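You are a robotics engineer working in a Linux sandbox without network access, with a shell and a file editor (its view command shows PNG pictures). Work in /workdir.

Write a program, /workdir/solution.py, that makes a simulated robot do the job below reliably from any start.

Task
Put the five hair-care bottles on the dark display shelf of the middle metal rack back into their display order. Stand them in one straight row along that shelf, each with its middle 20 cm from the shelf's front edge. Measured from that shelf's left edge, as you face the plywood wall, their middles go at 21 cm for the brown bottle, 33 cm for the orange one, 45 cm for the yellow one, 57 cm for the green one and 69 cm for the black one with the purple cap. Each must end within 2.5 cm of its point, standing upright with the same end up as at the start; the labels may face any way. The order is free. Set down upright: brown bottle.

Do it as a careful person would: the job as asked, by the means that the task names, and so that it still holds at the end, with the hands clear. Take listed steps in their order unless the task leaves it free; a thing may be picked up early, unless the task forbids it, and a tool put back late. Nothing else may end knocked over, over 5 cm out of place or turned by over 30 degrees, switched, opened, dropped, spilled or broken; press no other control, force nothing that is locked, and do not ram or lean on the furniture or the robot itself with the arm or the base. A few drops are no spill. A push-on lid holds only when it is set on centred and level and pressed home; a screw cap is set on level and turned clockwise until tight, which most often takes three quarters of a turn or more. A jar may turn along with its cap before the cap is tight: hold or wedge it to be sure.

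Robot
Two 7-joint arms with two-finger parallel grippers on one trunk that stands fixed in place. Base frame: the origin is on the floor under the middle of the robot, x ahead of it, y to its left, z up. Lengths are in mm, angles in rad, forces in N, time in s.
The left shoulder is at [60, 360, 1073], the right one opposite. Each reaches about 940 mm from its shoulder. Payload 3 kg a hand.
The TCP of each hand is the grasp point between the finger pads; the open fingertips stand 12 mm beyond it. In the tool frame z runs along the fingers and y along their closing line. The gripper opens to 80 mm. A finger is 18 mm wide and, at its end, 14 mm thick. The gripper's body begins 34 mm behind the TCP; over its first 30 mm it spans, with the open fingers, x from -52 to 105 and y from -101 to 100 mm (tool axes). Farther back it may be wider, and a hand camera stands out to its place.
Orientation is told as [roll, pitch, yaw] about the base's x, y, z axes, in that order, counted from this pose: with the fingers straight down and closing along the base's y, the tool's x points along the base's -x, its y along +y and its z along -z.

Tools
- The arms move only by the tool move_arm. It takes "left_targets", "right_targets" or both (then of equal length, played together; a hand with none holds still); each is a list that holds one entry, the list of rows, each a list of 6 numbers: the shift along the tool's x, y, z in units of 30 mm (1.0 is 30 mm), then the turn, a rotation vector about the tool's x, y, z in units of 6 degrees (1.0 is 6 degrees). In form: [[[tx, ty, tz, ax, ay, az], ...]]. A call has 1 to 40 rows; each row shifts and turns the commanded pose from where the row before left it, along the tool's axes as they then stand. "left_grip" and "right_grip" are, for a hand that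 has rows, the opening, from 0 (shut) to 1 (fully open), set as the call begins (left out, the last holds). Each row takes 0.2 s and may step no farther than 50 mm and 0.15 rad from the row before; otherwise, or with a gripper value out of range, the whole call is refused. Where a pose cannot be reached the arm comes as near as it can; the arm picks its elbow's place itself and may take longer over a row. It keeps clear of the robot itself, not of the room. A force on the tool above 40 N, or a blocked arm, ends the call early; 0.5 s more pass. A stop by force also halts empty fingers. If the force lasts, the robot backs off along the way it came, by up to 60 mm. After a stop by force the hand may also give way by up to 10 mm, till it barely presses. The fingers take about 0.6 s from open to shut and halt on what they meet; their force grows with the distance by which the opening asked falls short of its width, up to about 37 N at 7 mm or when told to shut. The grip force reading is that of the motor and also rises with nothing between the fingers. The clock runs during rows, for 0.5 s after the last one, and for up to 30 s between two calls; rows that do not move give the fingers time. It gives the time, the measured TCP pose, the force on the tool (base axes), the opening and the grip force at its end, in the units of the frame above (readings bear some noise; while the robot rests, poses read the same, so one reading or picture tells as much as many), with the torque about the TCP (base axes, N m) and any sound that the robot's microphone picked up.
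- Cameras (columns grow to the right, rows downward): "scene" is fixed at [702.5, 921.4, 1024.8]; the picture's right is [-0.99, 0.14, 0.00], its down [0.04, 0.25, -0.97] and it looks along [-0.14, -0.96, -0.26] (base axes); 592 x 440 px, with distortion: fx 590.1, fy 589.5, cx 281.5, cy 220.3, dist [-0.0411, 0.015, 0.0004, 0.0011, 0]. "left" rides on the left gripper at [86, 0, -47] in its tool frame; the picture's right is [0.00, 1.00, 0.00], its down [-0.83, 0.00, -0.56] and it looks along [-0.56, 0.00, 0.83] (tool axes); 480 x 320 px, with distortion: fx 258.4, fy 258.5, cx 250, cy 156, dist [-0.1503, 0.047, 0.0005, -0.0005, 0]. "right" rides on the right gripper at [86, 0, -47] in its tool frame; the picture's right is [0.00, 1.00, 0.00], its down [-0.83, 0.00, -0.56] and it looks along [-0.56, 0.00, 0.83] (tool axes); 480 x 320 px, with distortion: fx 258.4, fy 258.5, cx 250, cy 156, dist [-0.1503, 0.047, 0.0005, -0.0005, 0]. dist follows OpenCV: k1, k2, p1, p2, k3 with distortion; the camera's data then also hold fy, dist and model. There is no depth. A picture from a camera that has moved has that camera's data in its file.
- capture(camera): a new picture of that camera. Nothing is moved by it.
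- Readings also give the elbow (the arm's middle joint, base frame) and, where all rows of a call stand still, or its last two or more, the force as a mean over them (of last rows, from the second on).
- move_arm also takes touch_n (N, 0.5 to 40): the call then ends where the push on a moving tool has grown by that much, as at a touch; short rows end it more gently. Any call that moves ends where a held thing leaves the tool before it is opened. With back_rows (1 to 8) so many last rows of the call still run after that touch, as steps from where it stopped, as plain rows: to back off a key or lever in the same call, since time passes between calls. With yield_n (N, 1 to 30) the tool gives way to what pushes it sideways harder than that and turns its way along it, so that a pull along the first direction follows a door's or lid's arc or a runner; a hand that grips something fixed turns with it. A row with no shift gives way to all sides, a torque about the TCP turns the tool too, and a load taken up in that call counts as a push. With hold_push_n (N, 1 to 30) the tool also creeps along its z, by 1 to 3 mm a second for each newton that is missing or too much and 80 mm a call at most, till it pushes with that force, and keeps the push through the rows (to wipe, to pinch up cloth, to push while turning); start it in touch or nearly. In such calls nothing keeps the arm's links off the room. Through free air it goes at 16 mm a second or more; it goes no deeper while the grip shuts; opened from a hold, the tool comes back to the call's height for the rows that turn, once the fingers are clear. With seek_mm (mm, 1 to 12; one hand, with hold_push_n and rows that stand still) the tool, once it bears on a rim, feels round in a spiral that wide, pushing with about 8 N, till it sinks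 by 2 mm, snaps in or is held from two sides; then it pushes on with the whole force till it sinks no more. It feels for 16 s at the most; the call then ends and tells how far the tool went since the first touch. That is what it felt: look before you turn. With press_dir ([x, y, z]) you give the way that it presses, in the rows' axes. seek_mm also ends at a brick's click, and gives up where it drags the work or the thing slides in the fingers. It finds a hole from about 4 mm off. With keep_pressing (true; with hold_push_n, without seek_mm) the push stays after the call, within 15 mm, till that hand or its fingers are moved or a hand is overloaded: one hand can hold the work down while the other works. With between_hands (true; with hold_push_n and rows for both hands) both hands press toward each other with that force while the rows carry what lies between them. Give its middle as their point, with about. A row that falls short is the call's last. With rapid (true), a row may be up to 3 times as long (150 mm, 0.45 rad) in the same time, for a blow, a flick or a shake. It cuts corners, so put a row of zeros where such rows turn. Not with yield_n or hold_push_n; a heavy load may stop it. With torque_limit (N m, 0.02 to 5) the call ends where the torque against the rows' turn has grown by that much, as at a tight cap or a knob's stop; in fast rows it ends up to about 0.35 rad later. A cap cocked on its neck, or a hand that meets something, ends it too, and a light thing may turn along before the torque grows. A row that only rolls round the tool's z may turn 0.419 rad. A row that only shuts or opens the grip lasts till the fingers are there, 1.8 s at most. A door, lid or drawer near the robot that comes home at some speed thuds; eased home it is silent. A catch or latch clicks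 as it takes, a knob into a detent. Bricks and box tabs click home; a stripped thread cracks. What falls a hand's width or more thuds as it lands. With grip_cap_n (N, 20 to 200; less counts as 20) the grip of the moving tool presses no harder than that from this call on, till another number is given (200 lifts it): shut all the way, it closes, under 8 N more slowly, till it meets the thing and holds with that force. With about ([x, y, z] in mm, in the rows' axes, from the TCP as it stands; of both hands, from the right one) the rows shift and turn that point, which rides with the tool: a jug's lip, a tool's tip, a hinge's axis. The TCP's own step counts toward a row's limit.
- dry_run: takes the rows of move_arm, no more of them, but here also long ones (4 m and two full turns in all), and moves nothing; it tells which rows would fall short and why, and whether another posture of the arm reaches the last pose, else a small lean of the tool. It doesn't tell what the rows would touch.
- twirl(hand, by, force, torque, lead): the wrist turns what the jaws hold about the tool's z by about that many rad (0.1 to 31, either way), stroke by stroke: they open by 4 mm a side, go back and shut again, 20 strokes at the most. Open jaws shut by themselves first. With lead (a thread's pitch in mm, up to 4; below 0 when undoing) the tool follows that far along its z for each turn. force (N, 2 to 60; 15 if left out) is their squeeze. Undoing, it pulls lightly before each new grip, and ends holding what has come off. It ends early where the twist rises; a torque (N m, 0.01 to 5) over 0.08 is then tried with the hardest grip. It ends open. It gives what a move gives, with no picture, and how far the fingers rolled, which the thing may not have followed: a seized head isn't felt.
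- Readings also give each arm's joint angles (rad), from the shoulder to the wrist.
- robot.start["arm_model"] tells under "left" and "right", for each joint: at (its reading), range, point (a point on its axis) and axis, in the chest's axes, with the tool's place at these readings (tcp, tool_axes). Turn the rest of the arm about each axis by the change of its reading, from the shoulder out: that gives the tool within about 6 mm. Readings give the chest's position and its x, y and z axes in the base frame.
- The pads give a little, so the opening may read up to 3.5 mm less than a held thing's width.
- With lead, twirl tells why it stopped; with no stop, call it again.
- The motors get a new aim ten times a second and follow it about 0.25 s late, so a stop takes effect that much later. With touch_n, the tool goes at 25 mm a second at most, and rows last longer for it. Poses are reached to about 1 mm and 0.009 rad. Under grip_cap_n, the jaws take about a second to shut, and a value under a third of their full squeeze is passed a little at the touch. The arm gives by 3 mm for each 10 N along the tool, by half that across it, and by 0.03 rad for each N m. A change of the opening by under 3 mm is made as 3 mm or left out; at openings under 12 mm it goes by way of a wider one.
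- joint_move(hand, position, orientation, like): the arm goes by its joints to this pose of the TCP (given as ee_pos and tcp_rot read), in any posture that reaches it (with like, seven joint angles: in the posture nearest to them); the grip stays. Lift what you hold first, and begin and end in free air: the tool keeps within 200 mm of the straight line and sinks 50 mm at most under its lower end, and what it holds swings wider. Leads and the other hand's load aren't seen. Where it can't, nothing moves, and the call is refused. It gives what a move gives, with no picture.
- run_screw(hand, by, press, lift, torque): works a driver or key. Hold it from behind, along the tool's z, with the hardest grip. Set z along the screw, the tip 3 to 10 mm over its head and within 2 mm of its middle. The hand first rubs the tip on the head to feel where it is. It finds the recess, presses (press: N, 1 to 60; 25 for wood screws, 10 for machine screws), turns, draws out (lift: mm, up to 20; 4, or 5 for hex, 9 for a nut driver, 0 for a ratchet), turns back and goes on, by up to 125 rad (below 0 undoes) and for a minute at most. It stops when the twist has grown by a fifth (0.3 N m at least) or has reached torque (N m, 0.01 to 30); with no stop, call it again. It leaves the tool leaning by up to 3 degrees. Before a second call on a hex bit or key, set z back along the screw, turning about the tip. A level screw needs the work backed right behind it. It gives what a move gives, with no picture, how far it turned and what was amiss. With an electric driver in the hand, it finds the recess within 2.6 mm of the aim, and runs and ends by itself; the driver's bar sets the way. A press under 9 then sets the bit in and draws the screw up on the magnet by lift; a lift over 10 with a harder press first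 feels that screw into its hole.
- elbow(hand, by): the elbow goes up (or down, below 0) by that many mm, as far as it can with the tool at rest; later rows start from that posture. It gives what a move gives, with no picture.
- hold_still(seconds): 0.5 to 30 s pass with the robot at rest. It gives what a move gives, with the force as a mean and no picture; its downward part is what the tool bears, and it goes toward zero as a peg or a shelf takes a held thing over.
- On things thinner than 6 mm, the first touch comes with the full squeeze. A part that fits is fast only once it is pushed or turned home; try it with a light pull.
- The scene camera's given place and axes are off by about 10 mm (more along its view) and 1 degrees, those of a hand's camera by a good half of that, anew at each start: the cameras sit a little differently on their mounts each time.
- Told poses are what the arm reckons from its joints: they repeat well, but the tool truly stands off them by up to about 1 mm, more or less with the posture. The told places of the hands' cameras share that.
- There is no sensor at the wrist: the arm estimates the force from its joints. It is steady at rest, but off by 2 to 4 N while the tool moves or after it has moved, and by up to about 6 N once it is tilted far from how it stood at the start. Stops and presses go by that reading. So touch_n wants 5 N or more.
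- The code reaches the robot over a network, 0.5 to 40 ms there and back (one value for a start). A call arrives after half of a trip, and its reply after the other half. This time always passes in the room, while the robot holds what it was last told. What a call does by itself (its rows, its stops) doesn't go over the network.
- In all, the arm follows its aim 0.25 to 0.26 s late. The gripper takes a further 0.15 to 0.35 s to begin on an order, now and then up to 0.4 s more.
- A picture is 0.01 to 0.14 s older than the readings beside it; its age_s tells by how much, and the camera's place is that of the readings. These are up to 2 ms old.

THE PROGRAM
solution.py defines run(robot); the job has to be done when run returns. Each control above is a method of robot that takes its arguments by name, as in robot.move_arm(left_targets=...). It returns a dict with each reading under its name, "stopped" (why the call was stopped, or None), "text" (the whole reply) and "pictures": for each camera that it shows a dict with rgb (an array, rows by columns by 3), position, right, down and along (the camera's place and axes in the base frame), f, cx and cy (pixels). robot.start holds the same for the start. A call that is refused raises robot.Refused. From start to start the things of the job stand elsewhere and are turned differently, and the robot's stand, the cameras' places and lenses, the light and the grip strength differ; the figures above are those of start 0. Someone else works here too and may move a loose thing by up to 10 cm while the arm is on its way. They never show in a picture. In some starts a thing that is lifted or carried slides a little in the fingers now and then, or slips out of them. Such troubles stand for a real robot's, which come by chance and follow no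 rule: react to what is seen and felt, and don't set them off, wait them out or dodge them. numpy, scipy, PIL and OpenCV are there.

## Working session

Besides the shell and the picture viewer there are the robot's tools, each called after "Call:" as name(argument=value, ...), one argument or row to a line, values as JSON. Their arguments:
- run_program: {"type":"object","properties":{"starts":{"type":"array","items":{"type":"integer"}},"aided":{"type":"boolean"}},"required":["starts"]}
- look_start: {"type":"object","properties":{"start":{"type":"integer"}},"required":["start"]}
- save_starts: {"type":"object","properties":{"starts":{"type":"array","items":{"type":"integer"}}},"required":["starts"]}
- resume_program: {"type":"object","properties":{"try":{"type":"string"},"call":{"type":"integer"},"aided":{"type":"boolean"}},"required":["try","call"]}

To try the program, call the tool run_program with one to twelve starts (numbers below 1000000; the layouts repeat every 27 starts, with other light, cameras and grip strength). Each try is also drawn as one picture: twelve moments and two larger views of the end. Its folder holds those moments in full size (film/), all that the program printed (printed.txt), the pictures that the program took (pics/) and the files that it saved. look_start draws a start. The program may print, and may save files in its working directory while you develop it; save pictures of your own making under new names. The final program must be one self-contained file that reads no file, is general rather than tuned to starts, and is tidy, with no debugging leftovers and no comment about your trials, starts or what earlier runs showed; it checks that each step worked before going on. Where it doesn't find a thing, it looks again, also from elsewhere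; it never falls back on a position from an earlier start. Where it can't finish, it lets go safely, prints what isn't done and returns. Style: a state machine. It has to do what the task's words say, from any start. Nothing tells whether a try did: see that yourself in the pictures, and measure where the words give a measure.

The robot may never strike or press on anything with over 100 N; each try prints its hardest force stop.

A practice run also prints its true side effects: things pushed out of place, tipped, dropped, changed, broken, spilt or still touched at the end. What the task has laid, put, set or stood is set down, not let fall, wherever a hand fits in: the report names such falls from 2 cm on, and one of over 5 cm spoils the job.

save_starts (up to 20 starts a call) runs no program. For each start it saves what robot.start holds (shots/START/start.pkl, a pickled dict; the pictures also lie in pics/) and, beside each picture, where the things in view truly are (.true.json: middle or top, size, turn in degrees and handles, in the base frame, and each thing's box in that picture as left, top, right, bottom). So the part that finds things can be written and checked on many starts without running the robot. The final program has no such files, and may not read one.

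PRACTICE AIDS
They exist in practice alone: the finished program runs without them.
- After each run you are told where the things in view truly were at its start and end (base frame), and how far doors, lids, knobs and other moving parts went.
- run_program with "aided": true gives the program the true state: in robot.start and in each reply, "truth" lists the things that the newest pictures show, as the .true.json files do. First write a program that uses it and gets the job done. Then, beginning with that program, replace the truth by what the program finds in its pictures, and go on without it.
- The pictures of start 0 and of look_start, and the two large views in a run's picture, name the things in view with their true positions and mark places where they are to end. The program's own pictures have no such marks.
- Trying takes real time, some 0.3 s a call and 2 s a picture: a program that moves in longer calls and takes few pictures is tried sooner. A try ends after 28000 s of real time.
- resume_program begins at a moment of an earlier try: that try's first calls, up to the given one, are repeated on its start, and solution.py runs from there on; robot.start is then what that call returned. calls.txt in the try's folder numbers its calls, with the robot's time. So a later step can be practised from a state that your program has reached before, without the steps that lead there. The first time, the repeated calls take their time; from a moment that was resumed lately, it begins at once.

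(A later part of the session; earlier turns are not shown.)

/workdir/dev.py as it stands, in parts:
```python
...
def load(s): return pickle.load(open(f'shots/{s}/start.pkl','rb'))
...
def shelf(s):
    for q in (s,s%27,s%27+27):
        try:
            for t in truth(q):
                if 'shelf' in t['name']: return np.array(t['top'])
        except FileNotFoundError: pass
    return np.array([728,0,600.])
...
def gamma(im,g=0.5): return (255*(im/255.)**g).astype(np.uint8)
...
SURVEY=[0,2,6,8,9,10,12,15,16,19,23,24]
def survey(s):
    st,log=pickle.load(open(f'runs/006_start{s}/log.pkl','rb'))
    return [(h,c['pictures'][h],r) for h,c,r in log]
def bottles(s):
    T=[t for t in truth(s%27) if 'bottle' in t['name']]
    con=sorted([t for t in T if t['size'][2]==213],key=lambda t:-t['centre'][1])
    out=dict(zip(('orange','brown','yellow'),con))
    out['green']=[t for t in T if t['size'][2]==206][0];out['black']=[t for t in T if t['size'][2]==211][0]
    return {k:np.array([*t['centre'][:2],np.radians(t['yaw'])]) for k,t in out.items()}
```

```bash
cd /workdir && cat >> dev.py <<'E'
from scipy.spatial.transform import Rotation as Rot
def fk(model,q,chest=np.array([0,0,1073.])):
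    R=np.eye(3);t=np.zeros(3);pts=[];axs=[]
    for a,p,q0,qi in zip(model['axis'],model['point'],model['at'],q):
        a=np.array(a);p=np.array(p)
        pts.append(R@p+t+chest);axs.append(R@a)
        Q=Rot.from_rotvec(a*(qi-q0)).as_matrix()
        t=R@(p-Q@p)+t;R=R@Q
    return np.array(pts),np.array(axs),R@np.array(model['tcp'])+t+chest
def swivel(pts):
    S,E,W=pts[0],pts[3],pts[4]
    d=(W-S)/np.linalg.norm(W-S);side=np.cross([0,0,1],d);side/=np.linalg.norm(side);up=np.cross(d,side)
    return np.degrees(np.arctan2((E-S)@side,(E-S)@up))
E
python3 - <<'E'
from dev import *
np.set_printoptions(precision=2,suppress=True,linewidth=200)
for s in SURVEY:
    st=load(s);v=survey(s)
    o=f'{s:2d} '
    for hand in ('left','right'):
        m=st['arm_model'][hand]
        o+=f"{hand} q1 {st[hand+'_joint angles'][0]:.2f} "+' '.join(f"{swivel(fk(m,r[hand+'_joint angles'])[0]):5.1f}" for r in [st]+[r for h,p,r in v if h==hand])+' | '
    print(o)
m=load(0)['arm_model']['left'];P=np.array(m['point']);print(np.linalg.norm(P[3]-P[0]),np.linalg.norm(P[4]-P[3]),np.linalg.norm(P[2]-P[0]),P[6]-P[4],np.array(m['tcp'])-P[4])
for s in range(30):
    st=load(s)
    print(s,[round(swivel(fk(st['arm_model'][h],st[h+'_joint angles'])[0])) for h in ('left','right')],end='; ')
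E
```

```text
 0 left q1 0.09   0.3  -0.4   0.1  -1.3   0.8   2.0 | right q1 0.92   2.7  -1.2   0.8  -2.8   2.8  20.7 | 
 2 left q1 0.13   0.3  -0.4   0.2  -1.2   0.7   1.4 | right q1 0.16  -2.1   0.3  -0.2   1.2  -0.7  -1.7 | 
 6 left q1 0.16   1.7  -0.3   0.1  -1.2   0.7   1.2 | right q1 0.12   0.6   0.3  -0.1   1.3  -0.8  -1.9 | 
 8 left q1 0.10   1.2  -0.4   0.2  -1.3   0.7   1.8 | right q1 1.38   3.1  -3.5   2.0  -7.9  10.6  35.4 | 
 9 left q1 0.28   0.6  -0.2   0.1  -0.8   0.4  -0.2 | right q1 0.19   0.0   0.3  -0.2   1.2  -0.7  -1.1 | 
10 left q1 0.18   0.5  -0.3   0.1  -1.1   0.6   0.9 | right q1 0.20  -0.7   0.3  -0.1   1.1  -0.6  -0.8 | 
12 left q1 0.22   1.5  -0.2   0.1  -1.0   0.6   0.7 | right q1 0.13  -1.7   0.3  -0.1   1.2  -0.8  -1.7 | 
15 left q1 0.10   0.2  -0.3   0.1  -1.1   0.7   1.1 | right q1 0.33  -1.4   0.2  -0.1   0.8  -0.4   0.4 | 
16 left q1 0.35   0.2  -0.1   0.0  -0.6   0.2  -1.2 | right q1 0.11  -0.9   0.4  -0.1   1.2  -0.7  -1.3 | 
19 left q1 0.12   0.8  -0.3   0.2  -1.2   0.7   1.3 | right q1 0.15  -1.9   0.3  -0.1   1.2  -0.7  -1.5 | 
23 left q1 0.26  -0.1  -0.2   0.1  -0.9   0.4  -0.1 | right q1 0.18  -1.4   0.3  -0.1   1.1  -0.7  -1.0 | 
24 left q1 -0.63  -4.7  -2.5   1.2  -8.5   6.4  22.7 | right q1 0.20  -2.0   0.3  -0.1   1.1  -0.6  -1.0 | 
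326.55243070600466 392.80238033901986 315.9586840078937 [  87.1  -13.6 -106.9] [  87.2  -13.6 -206.9]
0 [0, 3]; 1 [0, -1]; 2 [0, -2]; 3 [1, -1]; 4 [1, -2]; 5 [-1, -2]; 6 [2, 1]; 7 [1, 5]; 8 [1, 3]; 9 [1, 0]; 10 [0, -1]; 11 [2, -1]; 12 [1, -2]; 13 [1, 0]; 14 [1, -1]; 15 [0, -1]; 16 [0, -1]; 17 [2, 0]; 18 [-9, 4]; 19 [1, -2]; 20 [2, 1]; 21 [0, 3]; 22 [2, 0]; 23 [0, -1]; 24 [-5, -2]; 25 [2, -1]; 26 [1, -2]; 27 [1, 2]; 28 [1, -1]; 29 [0, 0]; 
```

```bash
mkdir -p /workdir/src && cd /workdir && cat > src/a_vision.py <<'E'
# ------------------------------------------------------------------ the things

ROW_DEPTH = 200.0
ROW_PLACES = {"brown": 210.0, "orange": 330.0, "yellow": 450.0, "green": 570.0, "black": 690.0}
SHELF_WIDTH, SHELF_DEPTH, SHELF_HEIGHT = 900.0, 345.0, 600.0

Shape = namedtuple("Shape", "long short height parts")
Part = namedtuple("Part", "colour foot top rounding")
SHAPES = {
    "brown": Shape(31.0, 21.0, 213.0, (Part("brown", 20.0, 213.0, 5.0),)),
    "orange": Shape(31.0, 21.0, 213.0, (Part("orange", 20.0, 213.0, 5.0),)),
    "yellow": Shape(31.0, 21.0, 213.0, (Part("yellow", 20.0, 213.0, 5.0),)),
    "green": Shape(31.5, 18.0, 214.0, (Part("green", 2.0, 182.0, 0.0), Part("tan", 182.0, 214.0, 3.0))),
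    "black": Shape(33.5, 19.0, 219.0, (Part("purple", 184.0, 219.0, 3.0),)),
}
SQUARENESS = 3.0

# Ranges of hue (degrees) and saturation, and the least brightness, after white balance.
COLOURS = {
    "orange": ((12, 34), (0.78, 1.01), 0.14),
    "yellow": ((36, 54), (0.87, 1.01), 0.20),
    "brown": ((33, 49), (0.54, 0.86), 0.08),
    "green": ((95, 140), (0.60, 1.01), 0.07),
    "tan": ((26, 44), (0.27, 0.53), 0.16),
    "purple": ((244, 280), (0.22, 0.60), 0.16),
    "wood": ((45, 80), (0.18, 0.53), 0.12),
}


def turn_z(angle):
    c, s = np.cos(angle), np.sin(angle)
    return np.array([[c, -s, 0.0], [s, c, 0.0], [0.0, 0.0, 1.0]])


def turn(vector):
    return cv2.Rodrigues(np.asarray(vector, float))[0]


def wrap(angle, period=2 * np.pi):
    return (angle + period / 2) % period - period / 2


def section(shape, count, inset=0.0):
    """Points round the oval section of a bottle."""
    t = (np.arange(count) + 0.5) * 2 * np.pi / count
    ring = np.stack([np.cos(t), np.sin(t)], 1)
    ring /= (np.abs(ring) ** SQUARENESS).sum(1, keepdims=True) ** (1 / SQUARENESS)
    return ring * [shape.long - inset, shape.short - inset]


@lru_cache(maxsize=None)
def hull_points(shape, part):
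    """Points whose convex hull is one coloured part of a bottle, in the bottle's axes."""
    r = part.rounding
    levels = [(part.foot, 0.0), (part.top - r, 0.0), (part.top - 0.3 * r, 0.3 * r), (part.top, r)]
    return np.vstack([np.c_[section(shape, 40, inset), np.full(40, z)] for z, inset in levels])


def bottle_axes(pose):
    """A pose is the foot's x, y, z, the long side's heading, and the lean about x and y."""
    return turn([pose[4], pose[5], 0.0]) @ turn_z(pose[3])


def on_bottle(pose, points):
    return points @ bottle_axes(pose).T + pose[:3]


# ---------------------------------------------------------------------- seeing


class View:
    """A hand camera's picture, white-balanced on the fingers and sorted by colour."""

    def __init__(self, picture, mount, tool):
        self.mount = mount
        self.tool = tool
        self.told_place = np.array(picture["position"], float)
        self.told_axes = np.array([picture["right"], picture["down"], picture["along"]], float)
        self.focal = np.array([picture["f"], picture.get("fy", picture["f"])], float)
        self.centre = np.array([picture["cx"], picture["cy"]], float)
        self.dist = np.array(picture.get("dist", np.zeros(5)), float)
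        image = picture["rgb"].astype(np.float32) / 255
        self.size = np.array(image.shape[1::-1])
        smooth = cv2.GaussianBlur(image, (0, 0), 1.0)
        white = self.white_of(smooth)
        self.image = cv2.GaussianBlur(image, (0, 0), 0.6) / white
        hue, sat, val = cv2.split(cv2.cvtColor(smooth / white, cv2.COLOR_RGB2HSV))
        self.masks = {}
        for colour, (hues, sats, least) in COLOURS.items():
            mask = (hue > hues[0]) & (hue < hues[1]) & (sat > sats[0]) & (sat < sats[1]) & (val > least)
            self.masks[colour] = cv2.morphologyEx(mask.astype(np.uint8), cv2.MORPH_OPEN, np.ones((4, 4), np.uint8),
                                                  anchor=(1, 1))

    @staticmethod
    def white_of(image):
        pixels = image[3 * len(image) // 4:].reshape(-1, 3)
        high, low = pixels.max(1), pixels.min(1)
        grey = pixels[(high < 0.96) & (high > 0.1) & (low > 0.78 * high) & (pixels[:, 2] > 0.88 * pixels[:, 1])]
        if len(grey) < 100:
            return np.ones(3, np.float32)
        grey = grey[grey[:, 1] >= np.median(grey[:, 1])]
        return np.median(grey / grey[:, 1:2], 0)

    def frame(self):
        """The camera's place and axes, corrected by the mount's shift and turn."""
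        return self.told_place + self.mount[:3] @ self.told_axes, turn(self.mount[3:]) @ self.told_axes

    def in_camera(self, points):
        place, axes = self.frame()
        return (points - place) @ axes.T

    def project(self, points):
        """Pixels of points; those that the lens cannot see land far outside the picture."""
        local = self.in_camera(points)
        flat = local[..., :2] / np.maximum(local[..., 2:], 1.0)
        x, y = flat[..., 0], flat[..., 1]
        r2 = np.minimum(x * x + y * y, 2.2)
        k1, k2, p1, p2, k3 = self.dist
        bent = flat * (1 + r2 * (k1 + r2 * (k2 + r2 * k3)))[..., None]
        skew = np.stack([2 * p1 * x * y + p2 * (r2 + 2 * x * x), p1 * (r2 + 2 * y * y) + 2 * p2 * x * y], -1)
        return (bent + skew * (r2 < 2.2)[..., None]) * self.focal + self.centre

    def rays(self, pixels):
        lens = np.array([[self.focal[0], 0, self.centre[0]], [0, self.focal[1], self.centre[1]], [0, 0, 1]])
        flat = cv2.undistortPoints(pixels.astype(float)[:, None], lens, self.dist)[:, 0]
        return np.c_[flat, np.ones(len(flat))] @ self.frame()[1]

    def inside(self, pixels, margin=2):
        return ((pixels >= margin) & (pixels <= self.size - 1 - margin)).all(-1)

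    @staticmethod
    def sample(image, pixels):
        pixels = np.clip(pixels, -9, 9999).astype(np.float32)
        return cv2.remap(image, pixels[..., 0], pixels[..., 1], cv2.INTER_LINEAR, borderMode=cv2.BORDER_REPLICATE)

    def behind_fingers(self, points):
        """Which points the hand's own fingers may hide."""
        place, axes, opening = self.tool
        eye = (self.frame()[0] - place) @ axes
        aim = (points - place) @ axes - eye
        hidden = np.zeros(aim.shape[:-1], bool)
        for x in (-10.0, 0.0, 12.0):
            share = (x - eye[0]) / np.minimum(aim[..., 0], -1e-6)
            y, z = np.abs(eye[1] + share * aim[..., 1]) - opening / 2, eye[2] + share * aim[..., 2]
            hidden |= (share < 1.02) & (z < 16) & (y > -3) & (y < 20 + np.maximum(0, -z))
        return hidden

    def behind_bottles(self, points, poses):
        """Which points the given bottles hide."""
        hidden = np.zeros(len(points), bool)
        for name, pose in poses.items():
            shape, axes = SHAPES[name], bottle_axes(pose)
            start = (points - pose[:3]) @ axes
            way = (self.frame()[0] - pose[:3]) @ axes - start
            scale = np.array([shape.long, shape.short]) + 5.0
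            flat_start, flat_way = start[:, :2] / scale, way[:, :2] / scale
            limit = np.clip((shape.height + 3 - start[:, 2]) / np.maximum(way[:, 2], 1e-6), 0, 1)
            share = np.clip(-(flat_start * flat_way).sum(1) / ((flat_way ** 2).sum(1) + 1e-9), 0, limit)
            hidden |= (np.linalg.norm(flat_start + share[:, None] * flat_way, axis=1) < 1.05) & (limit > 0)
        return hidden

    def outline(self, shape, part, pose):
        """Points (in the bottle's axes) evenly spread along a part's outline, with pixels and outward normals."""
        points = hull_points(shape, part)
        local = self.in_camera(on_bottle(pose, points))
        points, local = points[local[:, 2] > 15], local[local[:, 2] > 15]
        if len(points) < 20:
            return np.zeros((0, 3)), np.zeros((0, 2)), np.zeros((0, 2))
        flat = local[:, :2] / local[:, 2:]
        ring = cv2.convexHull(flat.astype(np.float32), returnPoints=False)[:, 0]
        ring = np.r_[ring, ring[0]]
        along = np.r_[0, np.cumsum(np.linalg.norm(np.diff(flat[ring], axis=0), axis=1))]
        steps = np.linspace(0, along[-1], int(np.clip(along[-1] * self.focal[0] / 4, 24, 400)), endpoint=False)
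        weighted = np.c_[points[ring], np.ones(len(ring))] / local[ring, 2:]
        spread = np.stack([np.interp(steps, along, column) for column in weighted.T], 1)
        spread = spread[:, :3] / spread[:, 3:]
        pixels = self.project(on_bottle(pose, spread))
        tangent = np.roll(pixels, -1, 0) - np.roll(pixels, 1, 0)
        normals = np.c_[tangent[:, 1], -tangent[:, 0]] / (np.linalg.norm(tangent, axis=1, keepdims=True) + 1e-9)
        return spread, pixels, normals


Edges = namedtuple("Edges", "view name points pixels normals expected")


def find_edges(view, name, pose, others, reach):
    """Looks across the outline that a pose predicts for the places where the bottle's colour ends."""
    shape = SHAPES[name]
    offsets = np.arange(-reach - 5, reach + 6, dtype=float)
    found, expected = [np.zeros((0, 7))], 0
    for part in shape.parts:
        points, pixels, normals = view.outline(shape, part, pose)
        world = on_bottle(pose, points)
        keep = view.inside(pixels, 5) & ~view.behind_fingers(world) & ~view.behind_bottles(world, others)
        if part.top < shape.height:
            keep &= points[:, 2] < part.top - 8
        points, pixels, normals = points[keep], pixels[keep], normals[keep]
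        expected += len(points)
        if not len(points):
            continue
        line = pixels[:, None] + offsets[None, :, None] * normals[:, None]
        mask = view.sample(view.masks[part.colour].astype(np.float32), line)
        sums = np.c_[np.zeros(len(mask)), np.cumsum(mask, 1)]
        at = np.arange(5, len(offsets) - 5)
        step = (sums[:, at] - sums[:, at - 5]) - (sums[:, at + 6] - sums[:, at + 1])
        best = np.argmax(step - 0.04 * np.abs(offsets[at]), 1)
        rough = pixels + offsets[at][best][:, None] * normals
        across = view.sample(view.image, rough[:, None] + np.arange(-3.0, 4.0)[None, :, None] * normals[:, None])
        contrast = across[:, 0] - across[:, -1]
        strength = (contrast ** 2).sum(1)
        share = ((across - across[:, -1:]) * contrast[:, None]).sum(2) / (strength[:, None] + 1e-9)
        fine = np.clip(share, 0, 1).sum(1) - 3.5
        good = (step[np.arange(len(step)), best] > 3.0) & (strength > 0.05 ** 2) & view.inside(rough, 4)
        found.append(np.c_[points, rough + fine[:, None] * normals, normals][good])
    found = np.vstack(found)
    return Edges(view, name, found[:, :3], found[:, 3:5], found[:, 5:], expected)


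def misfit(edges, pose):
    """How far, in pixels, each edge that was found lies off the outline."""
    return ((edges.view.project(on_bottle(pose, edges.points)) - edges.pixels) * edges.normals).sum(1)


def robust_fit(residuals, start, steps, spread, tolerance, rounds=3):
    """Gauss-Newton with outliers weighed down and a soft pull to the start; gives the values and their sigmas."""
    values, pull = np.array(start, float), np.diag(1 / np.asarray(spread, float) ** 2)
    for _ in range(rounds):
        now = residuals(values)
        slopes = np.stack([(residuals(values + step * unit) - now) / step
                           for step, unit in zip(steps, np.eye(len(values)))], 1)
        weighed = slopes.T / (1 + (now / tolerance) ** 2)
        firmness = weighed @ slopes + pull
        values -= np.linalg.solve(firmness, weighed @ now + pull @ (values - start))
    return values, np.sqrt(np.diag(np.linalg.inv(firmness)))


Fit = namedtuple("Fit", "pose matched expected sigma")
STANDING = [0, 1, 3]
POSE_STEPS = np.array([0.1, 0.1, 0.1, 0.002, 0.001, 0.001])
POSE_SPREAD = np.array([8.0, 8.0, 8.0, 0.4, 0.1, 0.1])


def fit_bottle(views, name, pose, others, free=STANDING, reaches=(14, 8, 5, 3)):
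    """Moves a pose, in its free values, till its outlines lie on the edges in the views."""
    pose, sigma = np.array(pose, float), np.zeros(6)

    def varied(values):
        result = pose.copy()
        result[free] = values
        return result

    for reach in reaches:
        edges = [find_edges(view, name, pose, others, reach) for view in views]
        values, sigma[free] = robust_fit(lambda v: np.concatenate([misfit(e, varied(v)) for e in edges]),
                                         pose[free], POSE_STEPS[free], POSE_SPREAD[free], reach / 4, 2)
        pose = varied(values)
    matched = sum(int((np.abs(misfit(e, pose)) < 1.5).sum()) for e in edges)
    return Fit(pose, matched, sum(e.expected for e in edges), sigma)


def is_sure(fit):
    return fit.matched >= 20 and fit.matched >= 0.55 * fit.expected and fit.sigma[:2].max() < 1.5


def search_bottle(views, name, area, height, others):
    """Finds a standing bottle anywhere in an area (x0, x1, y0, y1): votes for its place, then fits its outline."""
    shape = SHAPES[name]
    part = shape.parts[0]
    grid = np.stack(np.meshgrid(np.arange(area[0], area[1], 7.0), np.arange(area[2], area[3], 7.0)), -1).reshape(-1, 2)
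    core = np.vstack([np.c_[section(shape._replace(long=14.0, short=14.0), 4), np.full(4, z)]
                      for z in np.linspace(part.foot + 3, part.top - 3, 5)])
    votes = np.zeros(len(grid))
    for view in views:
        pixels = np.argwhere(view.masks[part.colour])[:, ::-1]
        if len(pixels) < 120:
            continue
        eye, rays = view.frame()[0], view.rays(pixels[np.linspace(0, len(pixels) - 1, 80).astype(int)])
        slope = rays[:, :2] / np.maximum(-rays[:, 2:], 1e-3)
        near, way = eye[:2] + slope * (eye[2] - height - part.top), slope * (part.top - part.foot)
        gap = grid[:, None] - near
        gap -= np.clip((gap * way).sum(2) / ((way ** 2).sum(1) + 1e-9), 0, 1)[..., None] * way
        explained = np.clip((36 - np.linalg.norm(gap, axis=2)) / 14, 0, 1).mean(1)
        spots = view.project(np.c_[grid, np.full(len(grid), height)][:, None] + core)
        missing = view.inside(spots) & (view.sample(view.masks[part.colour], spots) == 0)
        votes += explained * (1 - 0.5 * missing.mean(1))
    if votes.max() < 0.2:
        return None
    x, y = grid[np.argmax(votes)]
    fits = [fit_bottle(views, name, [x, y, height, heading, 0, 0], others, reaches=(20, 12, 8, 5, 3))
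            for heading in (0.0, np.pi / 3, -np.pi / 3)]
    return max(fits, key=lambda fit: fit.matched)


def calibrate(views, mounts, area):
    """Finds both cameras' mounts, the shelf's height and the bottles from views taken at different turns."""
    height, edges, sightings = SHELF_HEIGHT, [], {}
    for view in views:
        for name in SHAPES:
            fit = search_bottle([view], name, area, height, {})
            if fit and fit.matched >= 20 and fit.matched >= 0.35 * fit.expected:
                edges.append(find_edges(view, name, fit.pose, {}, 5))
                sightings.setdefault(name, []).append(fit)
    if len(sightings) < 3:
        return None
    poses = {}
    for name, fits in sightings.items():
        heading = np.angle(sum(np.exp(2j * fit.pose[3]) / fit.sigma[3] ** 2 for fit in fits)) / 2
        poses[name] = np.r_[np.median([fit.pose[:3] for fit in fits], 0), heading, 0, 0]
    for i, e in enumerate(edges):
        fit = next(f for f in sightings[e.name] if f.pose is not None)
        sightings[e.name] = sightings[e.name][1:]
        edges[i] = e._replace(points=e.points @ turn_z(fit.pose[3] - poses[e.name][3]).T)

    def residuals(values):
        for mount, part in zip(mounts.values(), values[:12].reshape(2, 6)):
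            mount[:] = part
        for pose, (x, y, heading) in zip(poses.values(), values[13:].reshape(-1, 3)):
            pose[:4] = x, y, values[12], heading
        return np.concatenate([misfit(e, poses[e.name]) for e in edges])

    values = np.r_[np.zeros(12), height, np.concatenate([pose[STANDING] for pose in poses.values()])]
    steps = np.r_[np.tile([0.1] * 3 + [0.0005] * 3, 2), 0.1, np.tile(POSE_STEPS[STANDING], len(poses))]
    spread = np.r_[np.tile([6.0] * 3 + [0.015] * 3, 2), 2.0, np.tile(POSE_SPREAD[STANDING], len(poses))]
    for reach in (16, 10, 6, 4, 3, 3):
        values, sigma = robust_fit(residuals, values, steps, spread, reach / 3)
        residuals(values)
        edges = [find_edges(view, name, pose, without(poses, name), reach)
                 for view in views for name, pose in poses.items()]
    final = np.abs(residuals(values))
    return values[12], poses, (final < 1.5).sum() / sum(e.expected for e in edges), sigma, edges


def without(poses, name):
    return {other: pose for other, pose in poses.items() if other != name}
E
cat > src/head.py <<'E'
from collections import namedtuple
from functools import lru_cache

import cv2
import numpy as np
from scipy.sparse import csr_matrix
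from scipy.sparse.csgraph import dijkstra
from scipy.spatial.transform import Rotation

E
cat > tv.py <<'E'
from dev import *
import time,sys
exec(open('src/head.py').read()+open('src/a_vision.py').read())
np.set_printoptions(precision=1,suppress=True,linewidth=200)
R0=np.diag([-1.,1,-1])
def mkviews(s):
    mounts={'left':np.zeros(6),'right':np.zeros(6)}
    V=[View(p,mounts[h],(np.array(r[h+'_ee_pos']),Rot.from_euler('xyz',r[h+'_tcp_rot']).as_matrix()@R0,r[h+'_opening'])) for h,p,r in survey(s)]
    return V,mounts
def show(V,poses,fn='pics/t.png',k=1,cols=4):
    ims=[]
    for v in V:
        im=cv2.resize(gamma(np.clip(v.image*255,0,255),0.7),None,fx=k,fy=k,interpolation=cv2.INTER_CUBIC)
        for n,p in poses.items():
            e=find_edges(v,n,p,without(poses,n),4)
            for part in SHAPES[n].parts:
                for q in v.outline(SHAPES[n],part,p)[1]:
                    if v.inside(q): cv2.circle(im,tuple(((q+.5)*k-.5).round().astype(int)),0,(255,0,0),-1)
            for q in e.pixels: cv2.circle(im,tuple(((q+.5)*k-.5).round().astype(int)),0,(0,255,255),-1)
        ims.append(im[::-1,::-1])
    while len(ims)%cols: ims.append(ims[0]*0)
    cv2.imwrite(fn,np.vstack([np.hstack(ims[i:i+cols]) for i in range(0,len(ims),cols)])[...,::-1])
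if __name__=='__main__':
    out={}
    for s in SURVEY:
        V,mounts=mkviews(s);t=time.time()
        z,poses,q,sig,edges=calibrate(V,mounts,(430,1000,-520,560))
        B=bottles(s);out[s]=(mounts,z,poses)
        print(s,f'z {z:.1f} q {q:.2f} t {time.time()-t:.1f}',*[np.r_[m[:3],np.degrees(m[3:])] for m in mounts.values()],'\n    ',*[f"{n[:3]} {np.r_[poses[n][:2]-B[n][:2],np.degrees(wrap(poses[n][3]-B[n][2],np.pi))]}" for n in poses])
    pickle.dump(out,open('calib.pkl','wb'))
E
python3 tv.py
```

```text
0 z 600.8 q 0.64 t 6.9 [ -2.9   2.8 -10.   -0.   -0.5  -0.3] [-0.3 -7.5  7.8 -0.2  1.1 -0.7] 
     bro [0.2 2.4 0.4] ora [-0.1  4.3 -2.5] yel [0.8 1.8 4.3] gre [ 0.5 -1.8 -0.8] bla [ 0.2  0.4 -1.1]
2 z 599.8 q 0.65 t 6.4 [ 0.4  4.3  8.5 -0.1 -0.4  0.5] [-3.  -3.  -1.1 -0.3  0.3  0.3] 
     bro [ 0.8  1.9 -4.5] ora [ 1.   2.6 -3.2] yel [ 0.5 -0.3 -7.2] gre [ 1.6 -3.3 -1.9] bla [-0.8 -1.7 -0. ]
6 z 600.0 q 0.68 t 6.4 [ 2.1  3.8 -0.4  0.3 -0.3 -0.1] [  0.8   0.1 -13.4   0.   -0.5  -0.3] 
     bro [-1.1  1.4 -1.6] ora [-0.3  3.3  1.9] yel [-1.6 -0.6 -7.2] gre [-0.5 -3.  -2.8] bla [-1.  -0.8  0.1]
8 z 600.7 q 0.67 t 7.3 [-0.4 -1.3 -6.1 -0.1 -0.3  0.2] [-3.1 -3.  -4.9  0.1 -0.2 -0.8] 
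     bro [ 1.8  2.5 -8.4] ora [1.2 4.1 2.1] yel [0.4 0.3 9.3] gre [ 2.7 -4.7 -3.5] bla [ 1.1 -1.9 -2.4]
9 z 601.2 q 0.73 t 7.2 [ 10.2   9.5 -12.2   0.3  -0.3   0.2] [-3.9 -1.4 -1.2 -0.2 -0.5 -0.3] 
     bro [0.1 1.9 4.4] ora [ 2.3  3.3 18. ] yel [ 0.9  0.2 -4.6] gre [ 2.1 -3.1 -0.3] bla [ 0.8 -1.7  0.1]
10 z 601.3 q 0.63 t 6.8 [-0.9  5.1 -3.3 -0.8 -0.7  0.1] [ 1.3 -0.3 -0.3 -0.6 -0.4  0.1] 
     bro [-0.6  0.2  0.5] ora [-2.   1.6  2.5] yel [-0.8  0.6  3.4] gre [ 1.6 -4.1  0. ] bla [ 0.3 -1.6 -1.3]
12 z 600.0 q 0.65 t 6.7 [-0.6 -1.4 -3.7 -0.1 -0.5  0.2] [ 2.  -1.  -4.5 -0.4  0.  -0.2] 
     bro [ 0.5  1.8 -5.3] ora [0.8 2.5 4.5] yel [-0.4  0.6  1.3] gre [ 1.  -3.1 -3.4] bla [-0.4 -1.4 -0.6]
15 z 601.1 q 0.69 t 7.2 [ 3.7  1.4  0.  -0.2 -0.   0.1] [-3.3  2.6 -7.2  0.2 -0.3 -0.2] 
     bro [2.5 1.9 2.3] ora [2.9 3.7 9.4] yel [0.5 1.2 3.8] gre [ 0.4 -3.6 -4.7] bla [ 1.4 -1.  -0.9]
16 z 600.3 q 0.66 t 6.4 [ 6.3  5.2 -6.8 -0.  -1.   0.3] [ -6.1   5.1 -11.1   0.1  -0.7  -0.1] 
     bro [-1.9  0.7 -3.4] ora [-1.6  1.8 -1.2] yel [-1.  -1.  -4.5] gre [ 0.6 -3.8 -0.8] bla [-0.9 -1.2  0.4]
19 z 603.0 q 0.66 t 7.0 [ 1.4  6.7  0.6 -0.6 -0.1 -0.6] [ -0.2   6.7 -18.    0.6   0.3  -0.2] 
     bro [0.1 1.1 6.4] ora [1.4 3.8 2.1] yel [-1.3  0.5  5.1] gre [ 0.5 -2.7 -4.1] bla [ 1.1 -0.8  0. ]
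23 z 600.6 q 0.70 t 7.1 [ 1.6 -7.8 -0.5 -0.1 -0.4  0.3] [ 1.8  1.3 -7.5 -0.6 -0.1 -0.6] 
     bro [-0.5  2.4  7.3] ora [-1.2  4.5  3.4] yel [ 0.1  1.3 -0.3] gre [ 1.7 -3.  -3. ] bla [ 0.4 -0.1  1.1]
24 z 600.8 q 0.65 t 6.8 [-1.5  7.8 -4.9 -0.4 -0.6 -0.7] [ -0.2   1.  -10.8   0.6  -0.3  -0.1] 
     bro [0.6 1.6 2.5] ora [1.2 2.8 4.6] yel [-0.2  1.9  2.3] gre [-0.2 -2.3 -2. ] bla [0.5 1.  0.3]
```

```bash
cd /workdir && cat > fitshape.py <<'E'
from tv import *
import tv
from scipy.optimize import least_squares
cal=pickle.load(open('calib.pkl','rb'))
data=[]
for s in SURVEY:
    V,mounts=mkviews(s)
    for h in mounts: mounts[h][:]=cal[s][0][h]
    B={n:np.array([b[0],b[1],600,b[2],0,0]) for n,b in bottles(s).items()}
    data.append((V,mounts,B))
# per part: a_top,b_top,a_foot,b_foot,n,foot,top,round
kinds={'brown':0,'orange':0,'yellow':0,'green':1,'tan':2,'purple':3}
P=np.array([[31,21,31,21,3,20,213,5],[31.5,18,31.5,18,3,2,182,0.01],[31.5,18,31.5,18,3,182,214,3],[33.5,19,33.5,19,3,184,219,3]],float)
def hp(p):
    t=(np.arange(64)+.5)*2*np.pi/64;ring=np.c_[np.cos(t),np.sin(t)];ring/=(np.abs(ring)**p[4]).sum(1,keepdims=True)**(1/p[4]);r=p[7]
    L=[np.c_[ring*p[2:4],np.full(64,p[5])]]
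    for z,i in [(p[6]-r,0),(p[6]-.3*r,.3*r),(p[6],r)]: L.append(np.c_[ring*(p[:2]-i),np.full(64,z)])
    return np.vstack(L)
tv.hull_points=lambda shape,part: hp(P[kinds[part.colour]])
for it in range(5):
    E=[]
    for di,(V,mounts,B) in enumerate(data):
        for v in V:
            for n,p in B.items():
                for part in SHAPES[n].parts:
                    old=SHAPES[n];SHAPES[n]=old._replace(parts=(part,))
                    e=find_edges(v,n,p,without(B,n),5 if it<2 else 3);SHAPES[n]=old
                    if len(e.points)>5:
                        k=kinds[part.colour];H=hp(P[k])
                        # tie each edge point to the hull: nearest ring index at foot and top, and height share
                        d=np.linalg.norm(e.points[:,None,:2]-H[None,64:128,:2],axis=2).argmin(1)
                        j=np.linalg.norm(e.points[:,None]-H[None],axis=2).argmin(1)
                        side=(e.points[:,2]>P[k][5]+.01)&(e.points[:,2]<P[k][6]-P[k][7]-.01)
                        f=np.where(side,(e.points[:,2]-P[k][5])/(P[k][6]-P[k][7]-P[k][5]),0)
                        i0=np.where(side,d,j);i1=np.where(side,d+64,j)
                        off=e.points-(H[i0]*(1-f[:,None])+H[i1]*f[:,None])
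                        E.append((di,k,e,p,i0,i1,f[:,None],off))
    def res(Pn,sel=None):
        H=[hp(p) for p in Pn]
        return np.concatenate([misfit(e._replace(points=H[k][i0]*(1-f)+H[k][i1]*f+off),p) for di,k,e,p,i0,i1,f,off in E])
    r0=res(P);idx=np.concatenate([np.full(len(x[2].points),x[0]*2+(x[2].view.mount is data[x[0]][1]['right'])) for x in E])
    kk=np.concatenate([np.full(len(x[2].points),x[1]) for x in E])
    J=np.zeros((len(r0),32+len(data)*12))
    for c in range(8):
        Q=P.copy();Q[:,c]+=0.02;d=(res(Q)-r0)/0.02
        for k in range(4): J[kk==k,k*8+c]=d[kk==k]
    for c in range(6):
        st=0.1 if c<3 else 5e-4
        for V,m,B in data:
            for h in m: m[h][c]+=st
        d=(res(P)-r0)/st
        for V,m,B in data:
            for h in m: m[h][c]-=st
        J[np.arange(len(r0)),32+idx*6+c]=d
    w=1/(1+(r0/1.0)**2);A=(J.T*w)@J+np.diag(np.r_[np.full(32,3.),np.full(len(data)*12,1e-3)]);dx=-np.linalg.solve(A,(J.T*w)@r0)
    P+=dx[:32].reshape(4,8);P[:,7]=np.maximum(P[:,7],0.01)
    for di,(V,m,B) in enumerate(data):
        m['left']+=dx[32+di*12:38+di*12];m['right']+=dx[38+di*12:44+di*12]
    print(it,len(r0),[round(float(np.median(np.abs(r0[kk==k]))),2) for k in range(4)])
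np.set_printoptions(precision=2);print(P)
M=np.array([np.r_[m[h][:3],np.degrees(m[h][3:])] for V,m,B in data for h in m]);print(M.mean(0),M.std(0))
pickle.dump({s:d[1] for s,d in zip(SURVEY,data)},open('mounts_true.pkl','wb'))
V,m,B=data[3];show([V[0],V[1],V[4],V[9]],B,k=2,cols=2)
E
python3 fitshape.py
```

```text
0 22118 [1.22, 1.23, 2.18, 1.18]
1 22217 [0.5, 0.44, 0.69, 0.44]
2 21719 [0.47, 0.4, 0.45, 0.4]
3 21741 [0.46, 0.39, 0.43, 0.39]
4 21738 [0.47, 0.39, 0.44, 0.4]
[[ 29.41  20.66  29.71  20.52   2.55  18.8  209.21   1.98]
 [ 32.11  17.    29.44  16.37   3.14   2.68 182.     0.01]
 [ 30.15  17.52  31.39  16.1    2.75 188.04 213.46   3.96]
 [ 32.11  17.73  33.15  17.51   2.79 182.09 216.79   1.15]]
[ 0.11 -0.81  1.83  0.07 -0.24 -0.03] [3.17 4.   5.85 0.35 0.34 0.33]
```

View /workdir/pics/t.png

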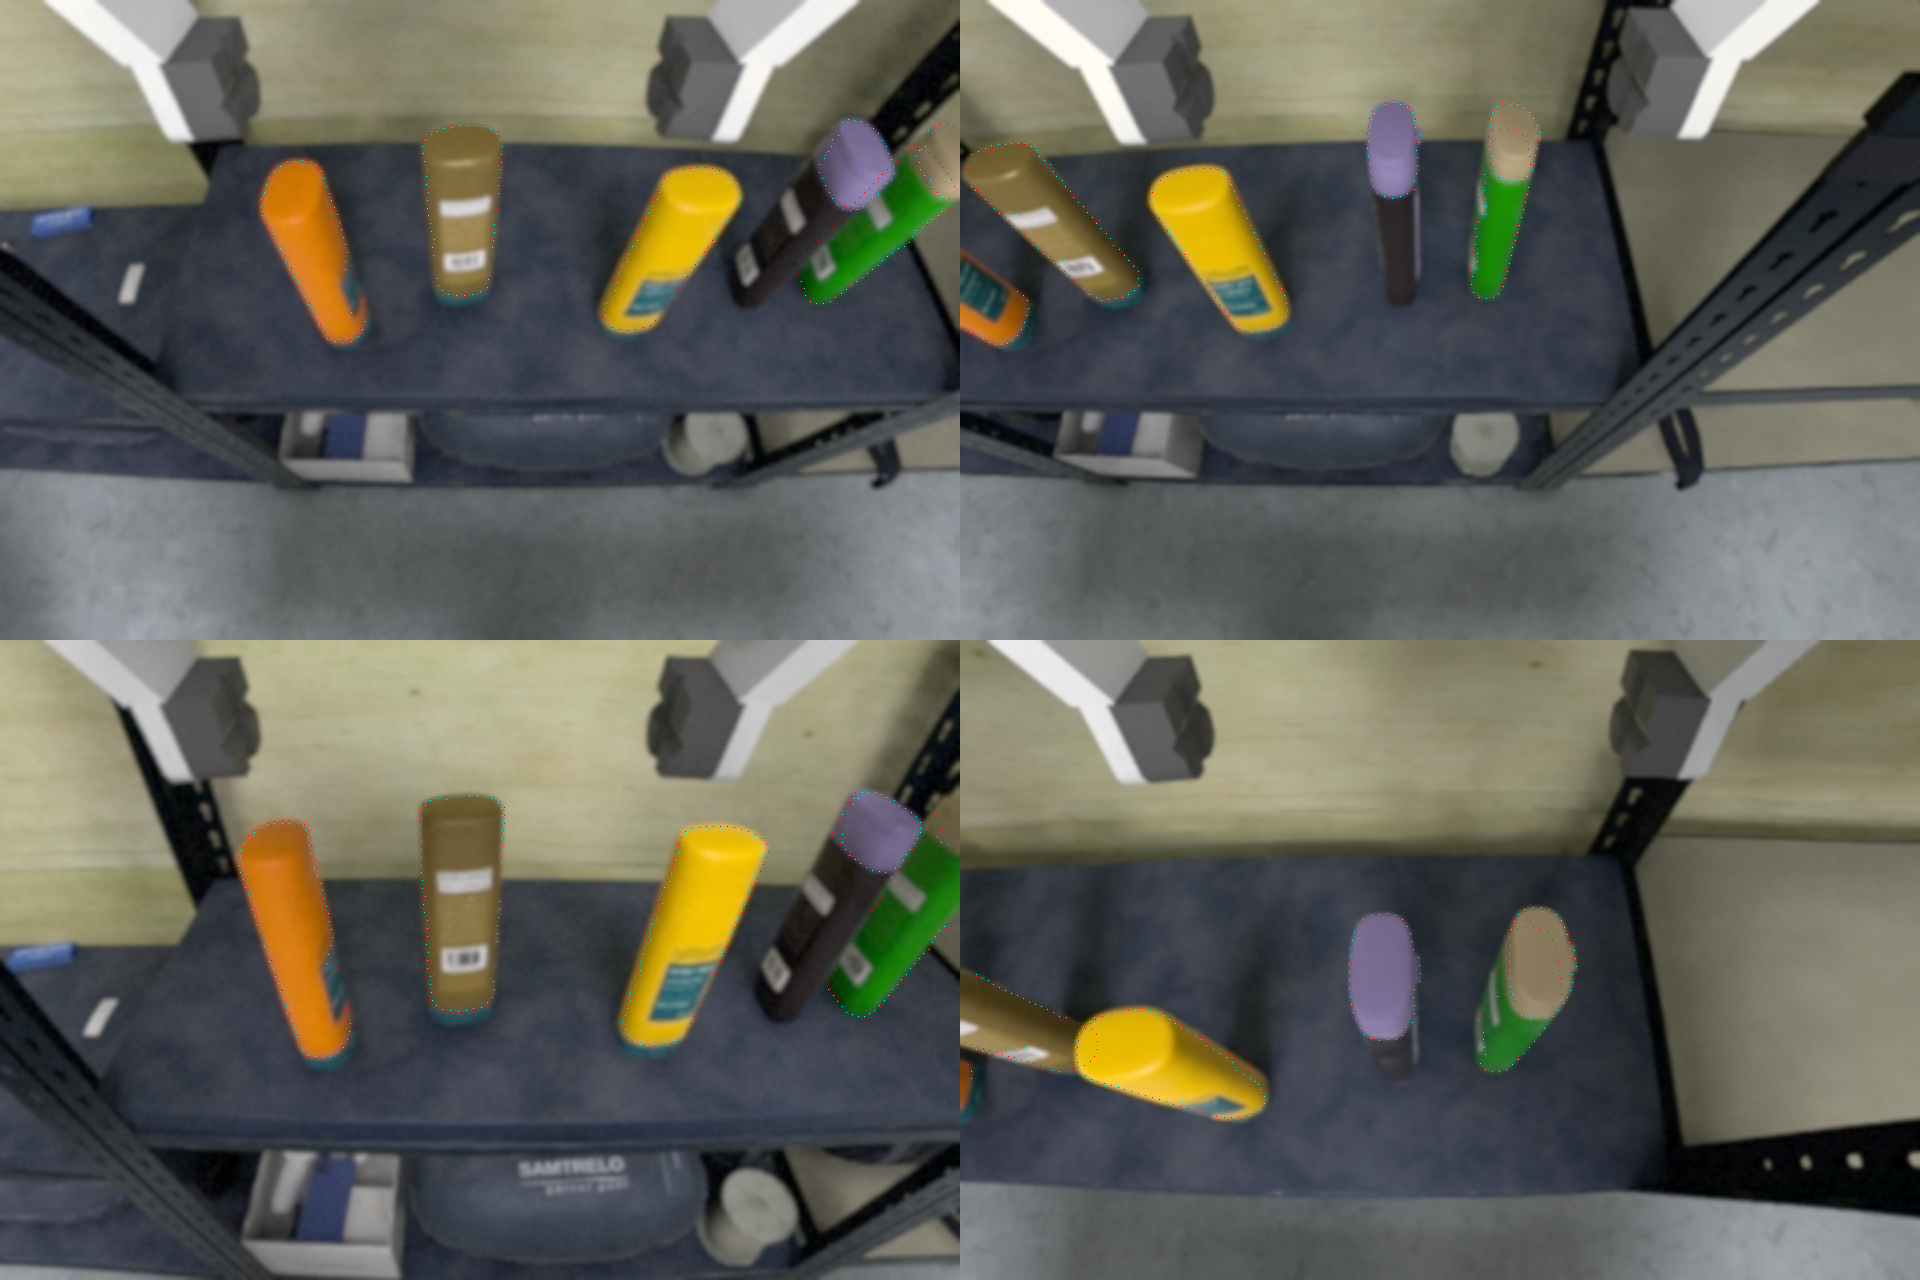

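```bash
cd /workdir && python3 - <<'E'
import re
s=open('src/a_vision.py').read()
s=s.replace("""            self.masks[colour] = cv2.morphologyEx(mask.astype(np.uint8), cv2.MORPH_OPEN, np.ones((4, 4), np.uint8),
                                                  anchor=(1, 1))
""","""            self.masks[colour] = cv2.morphologyEx(mask.astype(np.uint8), cv2.MORPH_OPEN, SPECK)
""")
s=s.replace("SQUARENESS = 3.0\n","SQUARENESS = 2.7\nSPECK = cv2.getStructuringElement(cv2.MORPH_ELLIPSE, (5, 5))\n")
s=s.replace("return (bent + skew * (r2 < 2.2)[..., None]) * self.focal + self.centre","return (bent + skew * (r2 < 2.2)[..., None]) * self.focal * (1 + self.mount[6] + self.mount[9]*r2[...,None]) + self.centre + self.mount[7:9]*250")
s=s.replace("turn(self.mount[3:])","turn(self.mount[3:6])")
open('/tmp/a_test.py','w').write(s)
f=open('fitshape.py').read()
f=f.replace("mounts[h][:]=cal[s][0][h]","mounts[h][:6]=cal[s][0][h]").replace("*12","*20").replace("idx*6","idx*10").replace("for c in range(6)","for c in range(10)").replace("38+di","42+di").replace("44+di","52+di").replace("from tv import *\nimport tv","from tv2 import *\nimport tv2 as tv").replace("np.degrees(m[h][3:])","np.degrees(m[h][3:6]),100*m[h][6:]").replace("mounts_true","mounts_true10")
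open('/tmp/fitshape2.py','w').write(f)
open('/tmp/tv2.py','w').write(open('tv.py').read().replace('src/a_vision.py','/tmp/a_test.py').replace('np.zeros(6)','np.zeros(10)'))
E
PYTHONPATH=/workdir:/tmp python3 /tmp/fitshape2.py
```

```text
Traceback (most recent call last):
  File "/tmp/fitshape2.py", line 1, in <module>
    from tv2 import *
  File "/tmp/tv2.py", line 1, in <module>
    from dev import *
  File "/workdir/dev.py", line 1, in <module>
    import pickle, json, numpy as np, cv2
ModuleNotFoundError: No module named 'cv2'
```

```bash
cd /workdir && echo $PYTHONPATH; PYTHONPATH=$PYTHONPATH:/workdir:/tmp python3 /tmp/fitshape2.py
```

```text
0 22088 [1.29, 1.09, 2.09, 1.2]
1 22337 [0.48, 0.42, 0.6, 0.38]
2 21913 [0.43, 0.39, 0.39, 0.36]
3 21907 [0.42, 0.38, 0.37, 0.36]
4 21915 [0.42, 0.38, 0.37, 0.36]
[[ 29.48  20.77  29.74  20.52   2.56  19.42 209.2    2.23]
 [ 31.92  17.14  29.49  16.56   3.24   4.32 182.     0.01]
 [ 30.13  17.39  31.24  16.66   2.78 188.98 213.22   3.11]
 [ 32.11  17.6   33.23  17.47   2.8  182.32 217.38   1.95]]
[-0.07 -1.46  3.18 -0.44  0.25  0.   -0.36 -0.8  -1.    0.06] [3.22 4.1  6.46 0.36 0.47 0.31 0.5  0.73 0.75 0.66]
```

```bash
cd /workdir && python3 - <<'E'
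s=open('src/a_vision.py').read()
s=s.replace("""            self.masks[colour] = cv2.morphologyEx(mask.astype(np.uint8), cv2.MORPH_OPEN, np.ones((4, 4), np.uint8),
                                                  anchor=(1, 1))
""","""            self.masks[colour] = cv2.morphologyEx(mask.astype(np.uint8), cv2.MORPH_OPEN, SPECK)
""")
s=s.replace("SQUARENESS = 3.0\n","SQUARENESS = 2.7\nSPECK = cv2.getStructuringElement(cv2.MORPH_ELLIPSE, (5, 5))\n")
a=s.index('SHAPES = {');b=s.index('SQUARENESS')
s=s[:a]+'''SHAPES = {
    "brown": Shape(29.5, 20.5, 213.0, (Part("brown", 19.0, 210.5, 3.0),)),
    "orange": Shape(29.5, 20.5, 213.0, (Part("orange", 19.0, 210.5, 3.0),)),
    "yellow": Shape(29.5, 20.5, 213.0, (Part("yellow", 19.0, 210.5, 3.0),)),
    "green": Shape(30.7, 17.2, 214.0, (Part("green", 3.0, 187.0, 0.0), Part("tan", 187.0, 213.5, 3.5))),
    "black": Shape(32.5, 17.7, 219.0, (Part("purple", 182.0, 217.5, 2.0),)),
}
'''+s[b:]
s=s.replace("if part.top < shape.height:","if part is not shape.parts[-1]:")
open('src/a_vision.py','w').write(s)
E
python3 tv.py
cat > edgeprof.py <<'E'
from tv import *
cal=pickle.load(open('calib.pkl','rb'))
rows=[]
for s in SURVEY:
    V,mounts=mkviews(s)
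    for h in mounts: mounts[h][:]=cal[s][0][h]
    sh=shelf(s);z=cal[s][1];row=[]
    t=np.arange(-40,41.)
    for (p0,p1,n) in [((-178,-350),(-178,350),(-1,0)),((167,-350),(167,350),(1,0)),((-110,450),(130,450),(0,1)),((-110,-450),(130,-450),(0,-1))]:
        P=np.linspace(p0,p1,60)[:,None]+t[None,:,None]*np.array(n)+sh[:2]
        P=np.concatenate([P,np.full(P.shape[:2]+(1,),z)],2)
        blk=[]
        for v in V:
            uv=v.project(P);ok=v.inside(uv).all(1)
            g=v.sample(v.image,uv)
            pr=np.median(g[ok],0) if ok.sum()>10 else np.zeros((81,3))
            blk.append(np.repeat(pr[None],3,0))
        im=np.vstack(blk);im=cv2.resize(gamma(np.clip(im*400,0,255),0.8),None,fx=4,fy=3,interpolation=cv2.INTER_NEAREST)
        im[:6,160:164]=(255,0,0);im[:,-3:]=255;im[-1]=255
        row.append(im)
    rows.append(np.hstack(row))
cv2.imwrite('pics/t.png',np.vstack(rows)[...,::-1])
E
python3 edgeprof.py
```

```text
0 z 599.8 q 0.76 t 6.7 [-2.1  0.5 -3.4  0.1 -0.1 -0.3] [ -3.2 -10.1  13.1  -0.1   0.7  -0.6] 
     bro [-0.1  1.  -0.4] ora [-0.1  1.2  0.1] yel [0.1 1.  0.3] gre [-0.4  0.2  1.7] bla [-1.5  0.6 -0.2]
2 z 599.7 q 0.76 t 6.3 [ 0.7  2.6 12.  -0.1 -0.1  0.4] [-4.3 -4.   4.9 -0.3 -0.   0.3] 
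     bro [ 0.5  0.5 -1.1] ora [0.5 0.5 1.7] yel [-0.1  0.4  0.5] gre [-0.6 -0.8  0.5] bla [-1.2 -0.2  0.2]
6 z 599.4 q 0.80 t 6.4 [ 2.4  0.8  4.7  0.5  0.  -0. ] [ 0.1 -1.7 -6.5  0.2 -0.7 -0.1] 
     bro [-1.1  0.5  0.8] ora [-0.9  0.9 -0.5] yel [-1.3  0.3  0.1] gre [-1.6 -0.4  0.1] bla [-1.8 -0.1  0.1]
8 z 601.0 q 0.79 t 7.2 [-0.8 -4.  -1.7  0.  -0.1  0.1] [-3.1 -3.3 -0.1 -0.  -0.3 -0.7] 
     bro [0.7 1.2 0.5] ora [ 0.4  1.7 -2.9] yel [-0.3  0.5  0.4] gre [-0.2 -1.5  0.2] bla [-0.9 -0.6 -1.4]
9 z 599.1 q 0.84 t 7.4 [ 9.4  5.  -4.8  0.5 -0.1  0.2] [-2.1 -4.8  5.1 -0.1 -0.5 -0.1] 
     bro [-1.   0.6 -0.8] ora [-1.8  1.5  2.6] yel [-2.   0.6 -1. ] gre [-0.3 -0.7  0.4] bla [-1.4 -0.1 -1.6]
10 z 601.4 q 0.76 t 6.7 [-0.6  2.9  1.7 -0.7 -0.3  0.2] [ 0.2 -2.4  4.7 -0.5 -0.5  0.1] 
     bro [-0.4 -0.5  1.9] ora [-1.9 -0.3 -1. ] yel [-0.9 -0.2  0.8] gre [ 0.5 -1.6  1.5] bla [-0.8 -0.8 -0.2]
12 z 599.7 q 0.78 t 6.7 [-0.9 -3.7  2.8 -0.  -0.   0.1] [ 1.2 -2.6  1.2 -0.4 -0.2 -0.1] 
     bro [ 0.7 -0.7 -2.5] ora [ 0.  -0.6 -1.6] yel [-0.8 -0.2  0.2] bla [-1.2 -0.4  0. ] gre [-0.7 -1.  -0.3]
15 z 599.4 q 0.80 t 7.1 [ 2.7 -2.4  5.4 -0.1  0.1  0.2] [-1.7 -0.4 -2.3  0.4 -0.1  0. ] 
     bro [ 1.6 -0.  -0.5] ora [-0.6  0.3  5.7] yel [ 0.5  0.2 -0.5] gre [-1.1 -1.   0.6] bla [-0.3 -0.7 -1.2]
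16 z 599.4 q 0.79 t 6.4 [ 5.4  2.3 -0.5  0.1 -0.8  0.2] [-6.6  2.1 -5.2  0.3 -0.9 -0.2] 
     bro [-1.2 -0.4 -0.4] ora [-2.1 -0.3  2.3] yel [-1.5 -0.2 -0.6] gre [-0.6 -0.9  1.3] bla [-1.  -0.7  0.4]
19 z 600.7 q 0.77 t 6.8 [ 0.9  2.6  7.4 -0.4  0.2 -0.5] [  0.2   4.9 -12.2   0.5   0.3   0. ] 
     bro [ 0.3 -0.2  0.5] ora [-1.  -0.8 -0.8] yel [-0.1 -0.2  0.5] gre [-0.3 -0.4  1. ] bla [-0.6 -0.4 -0.6]
23 z 599.8 q 0.81 t 6.6 [  2.  -10.    4.9  -0.   -0.    0.3] [ 1.6  0.1 -1.9 -0.7 -0.2 -0.4] 
     bro [-0.1  0.7 -0.4] ora [-0.2  1.6 -2.9] yel [-0.7  0.6 -0.4] gre [ 0.1 -0.4  1. ] bla [-0.6 -0.  -0.8]
24 z 600.5 q 0.75 t 6.8 [-1.5  5.3  0.2 -0.3 -0.3 -0.5] [-0.4  1.1 -5.2  0.3 -0.5  0. ] 
     bro [0.5 0.1 0.7] ora [0.6 0.5 0.7] yel [0.5 1.2 0.5] gre [-0.6  0.2  0.7] bla [-0.2  0.3 -0.6]
```

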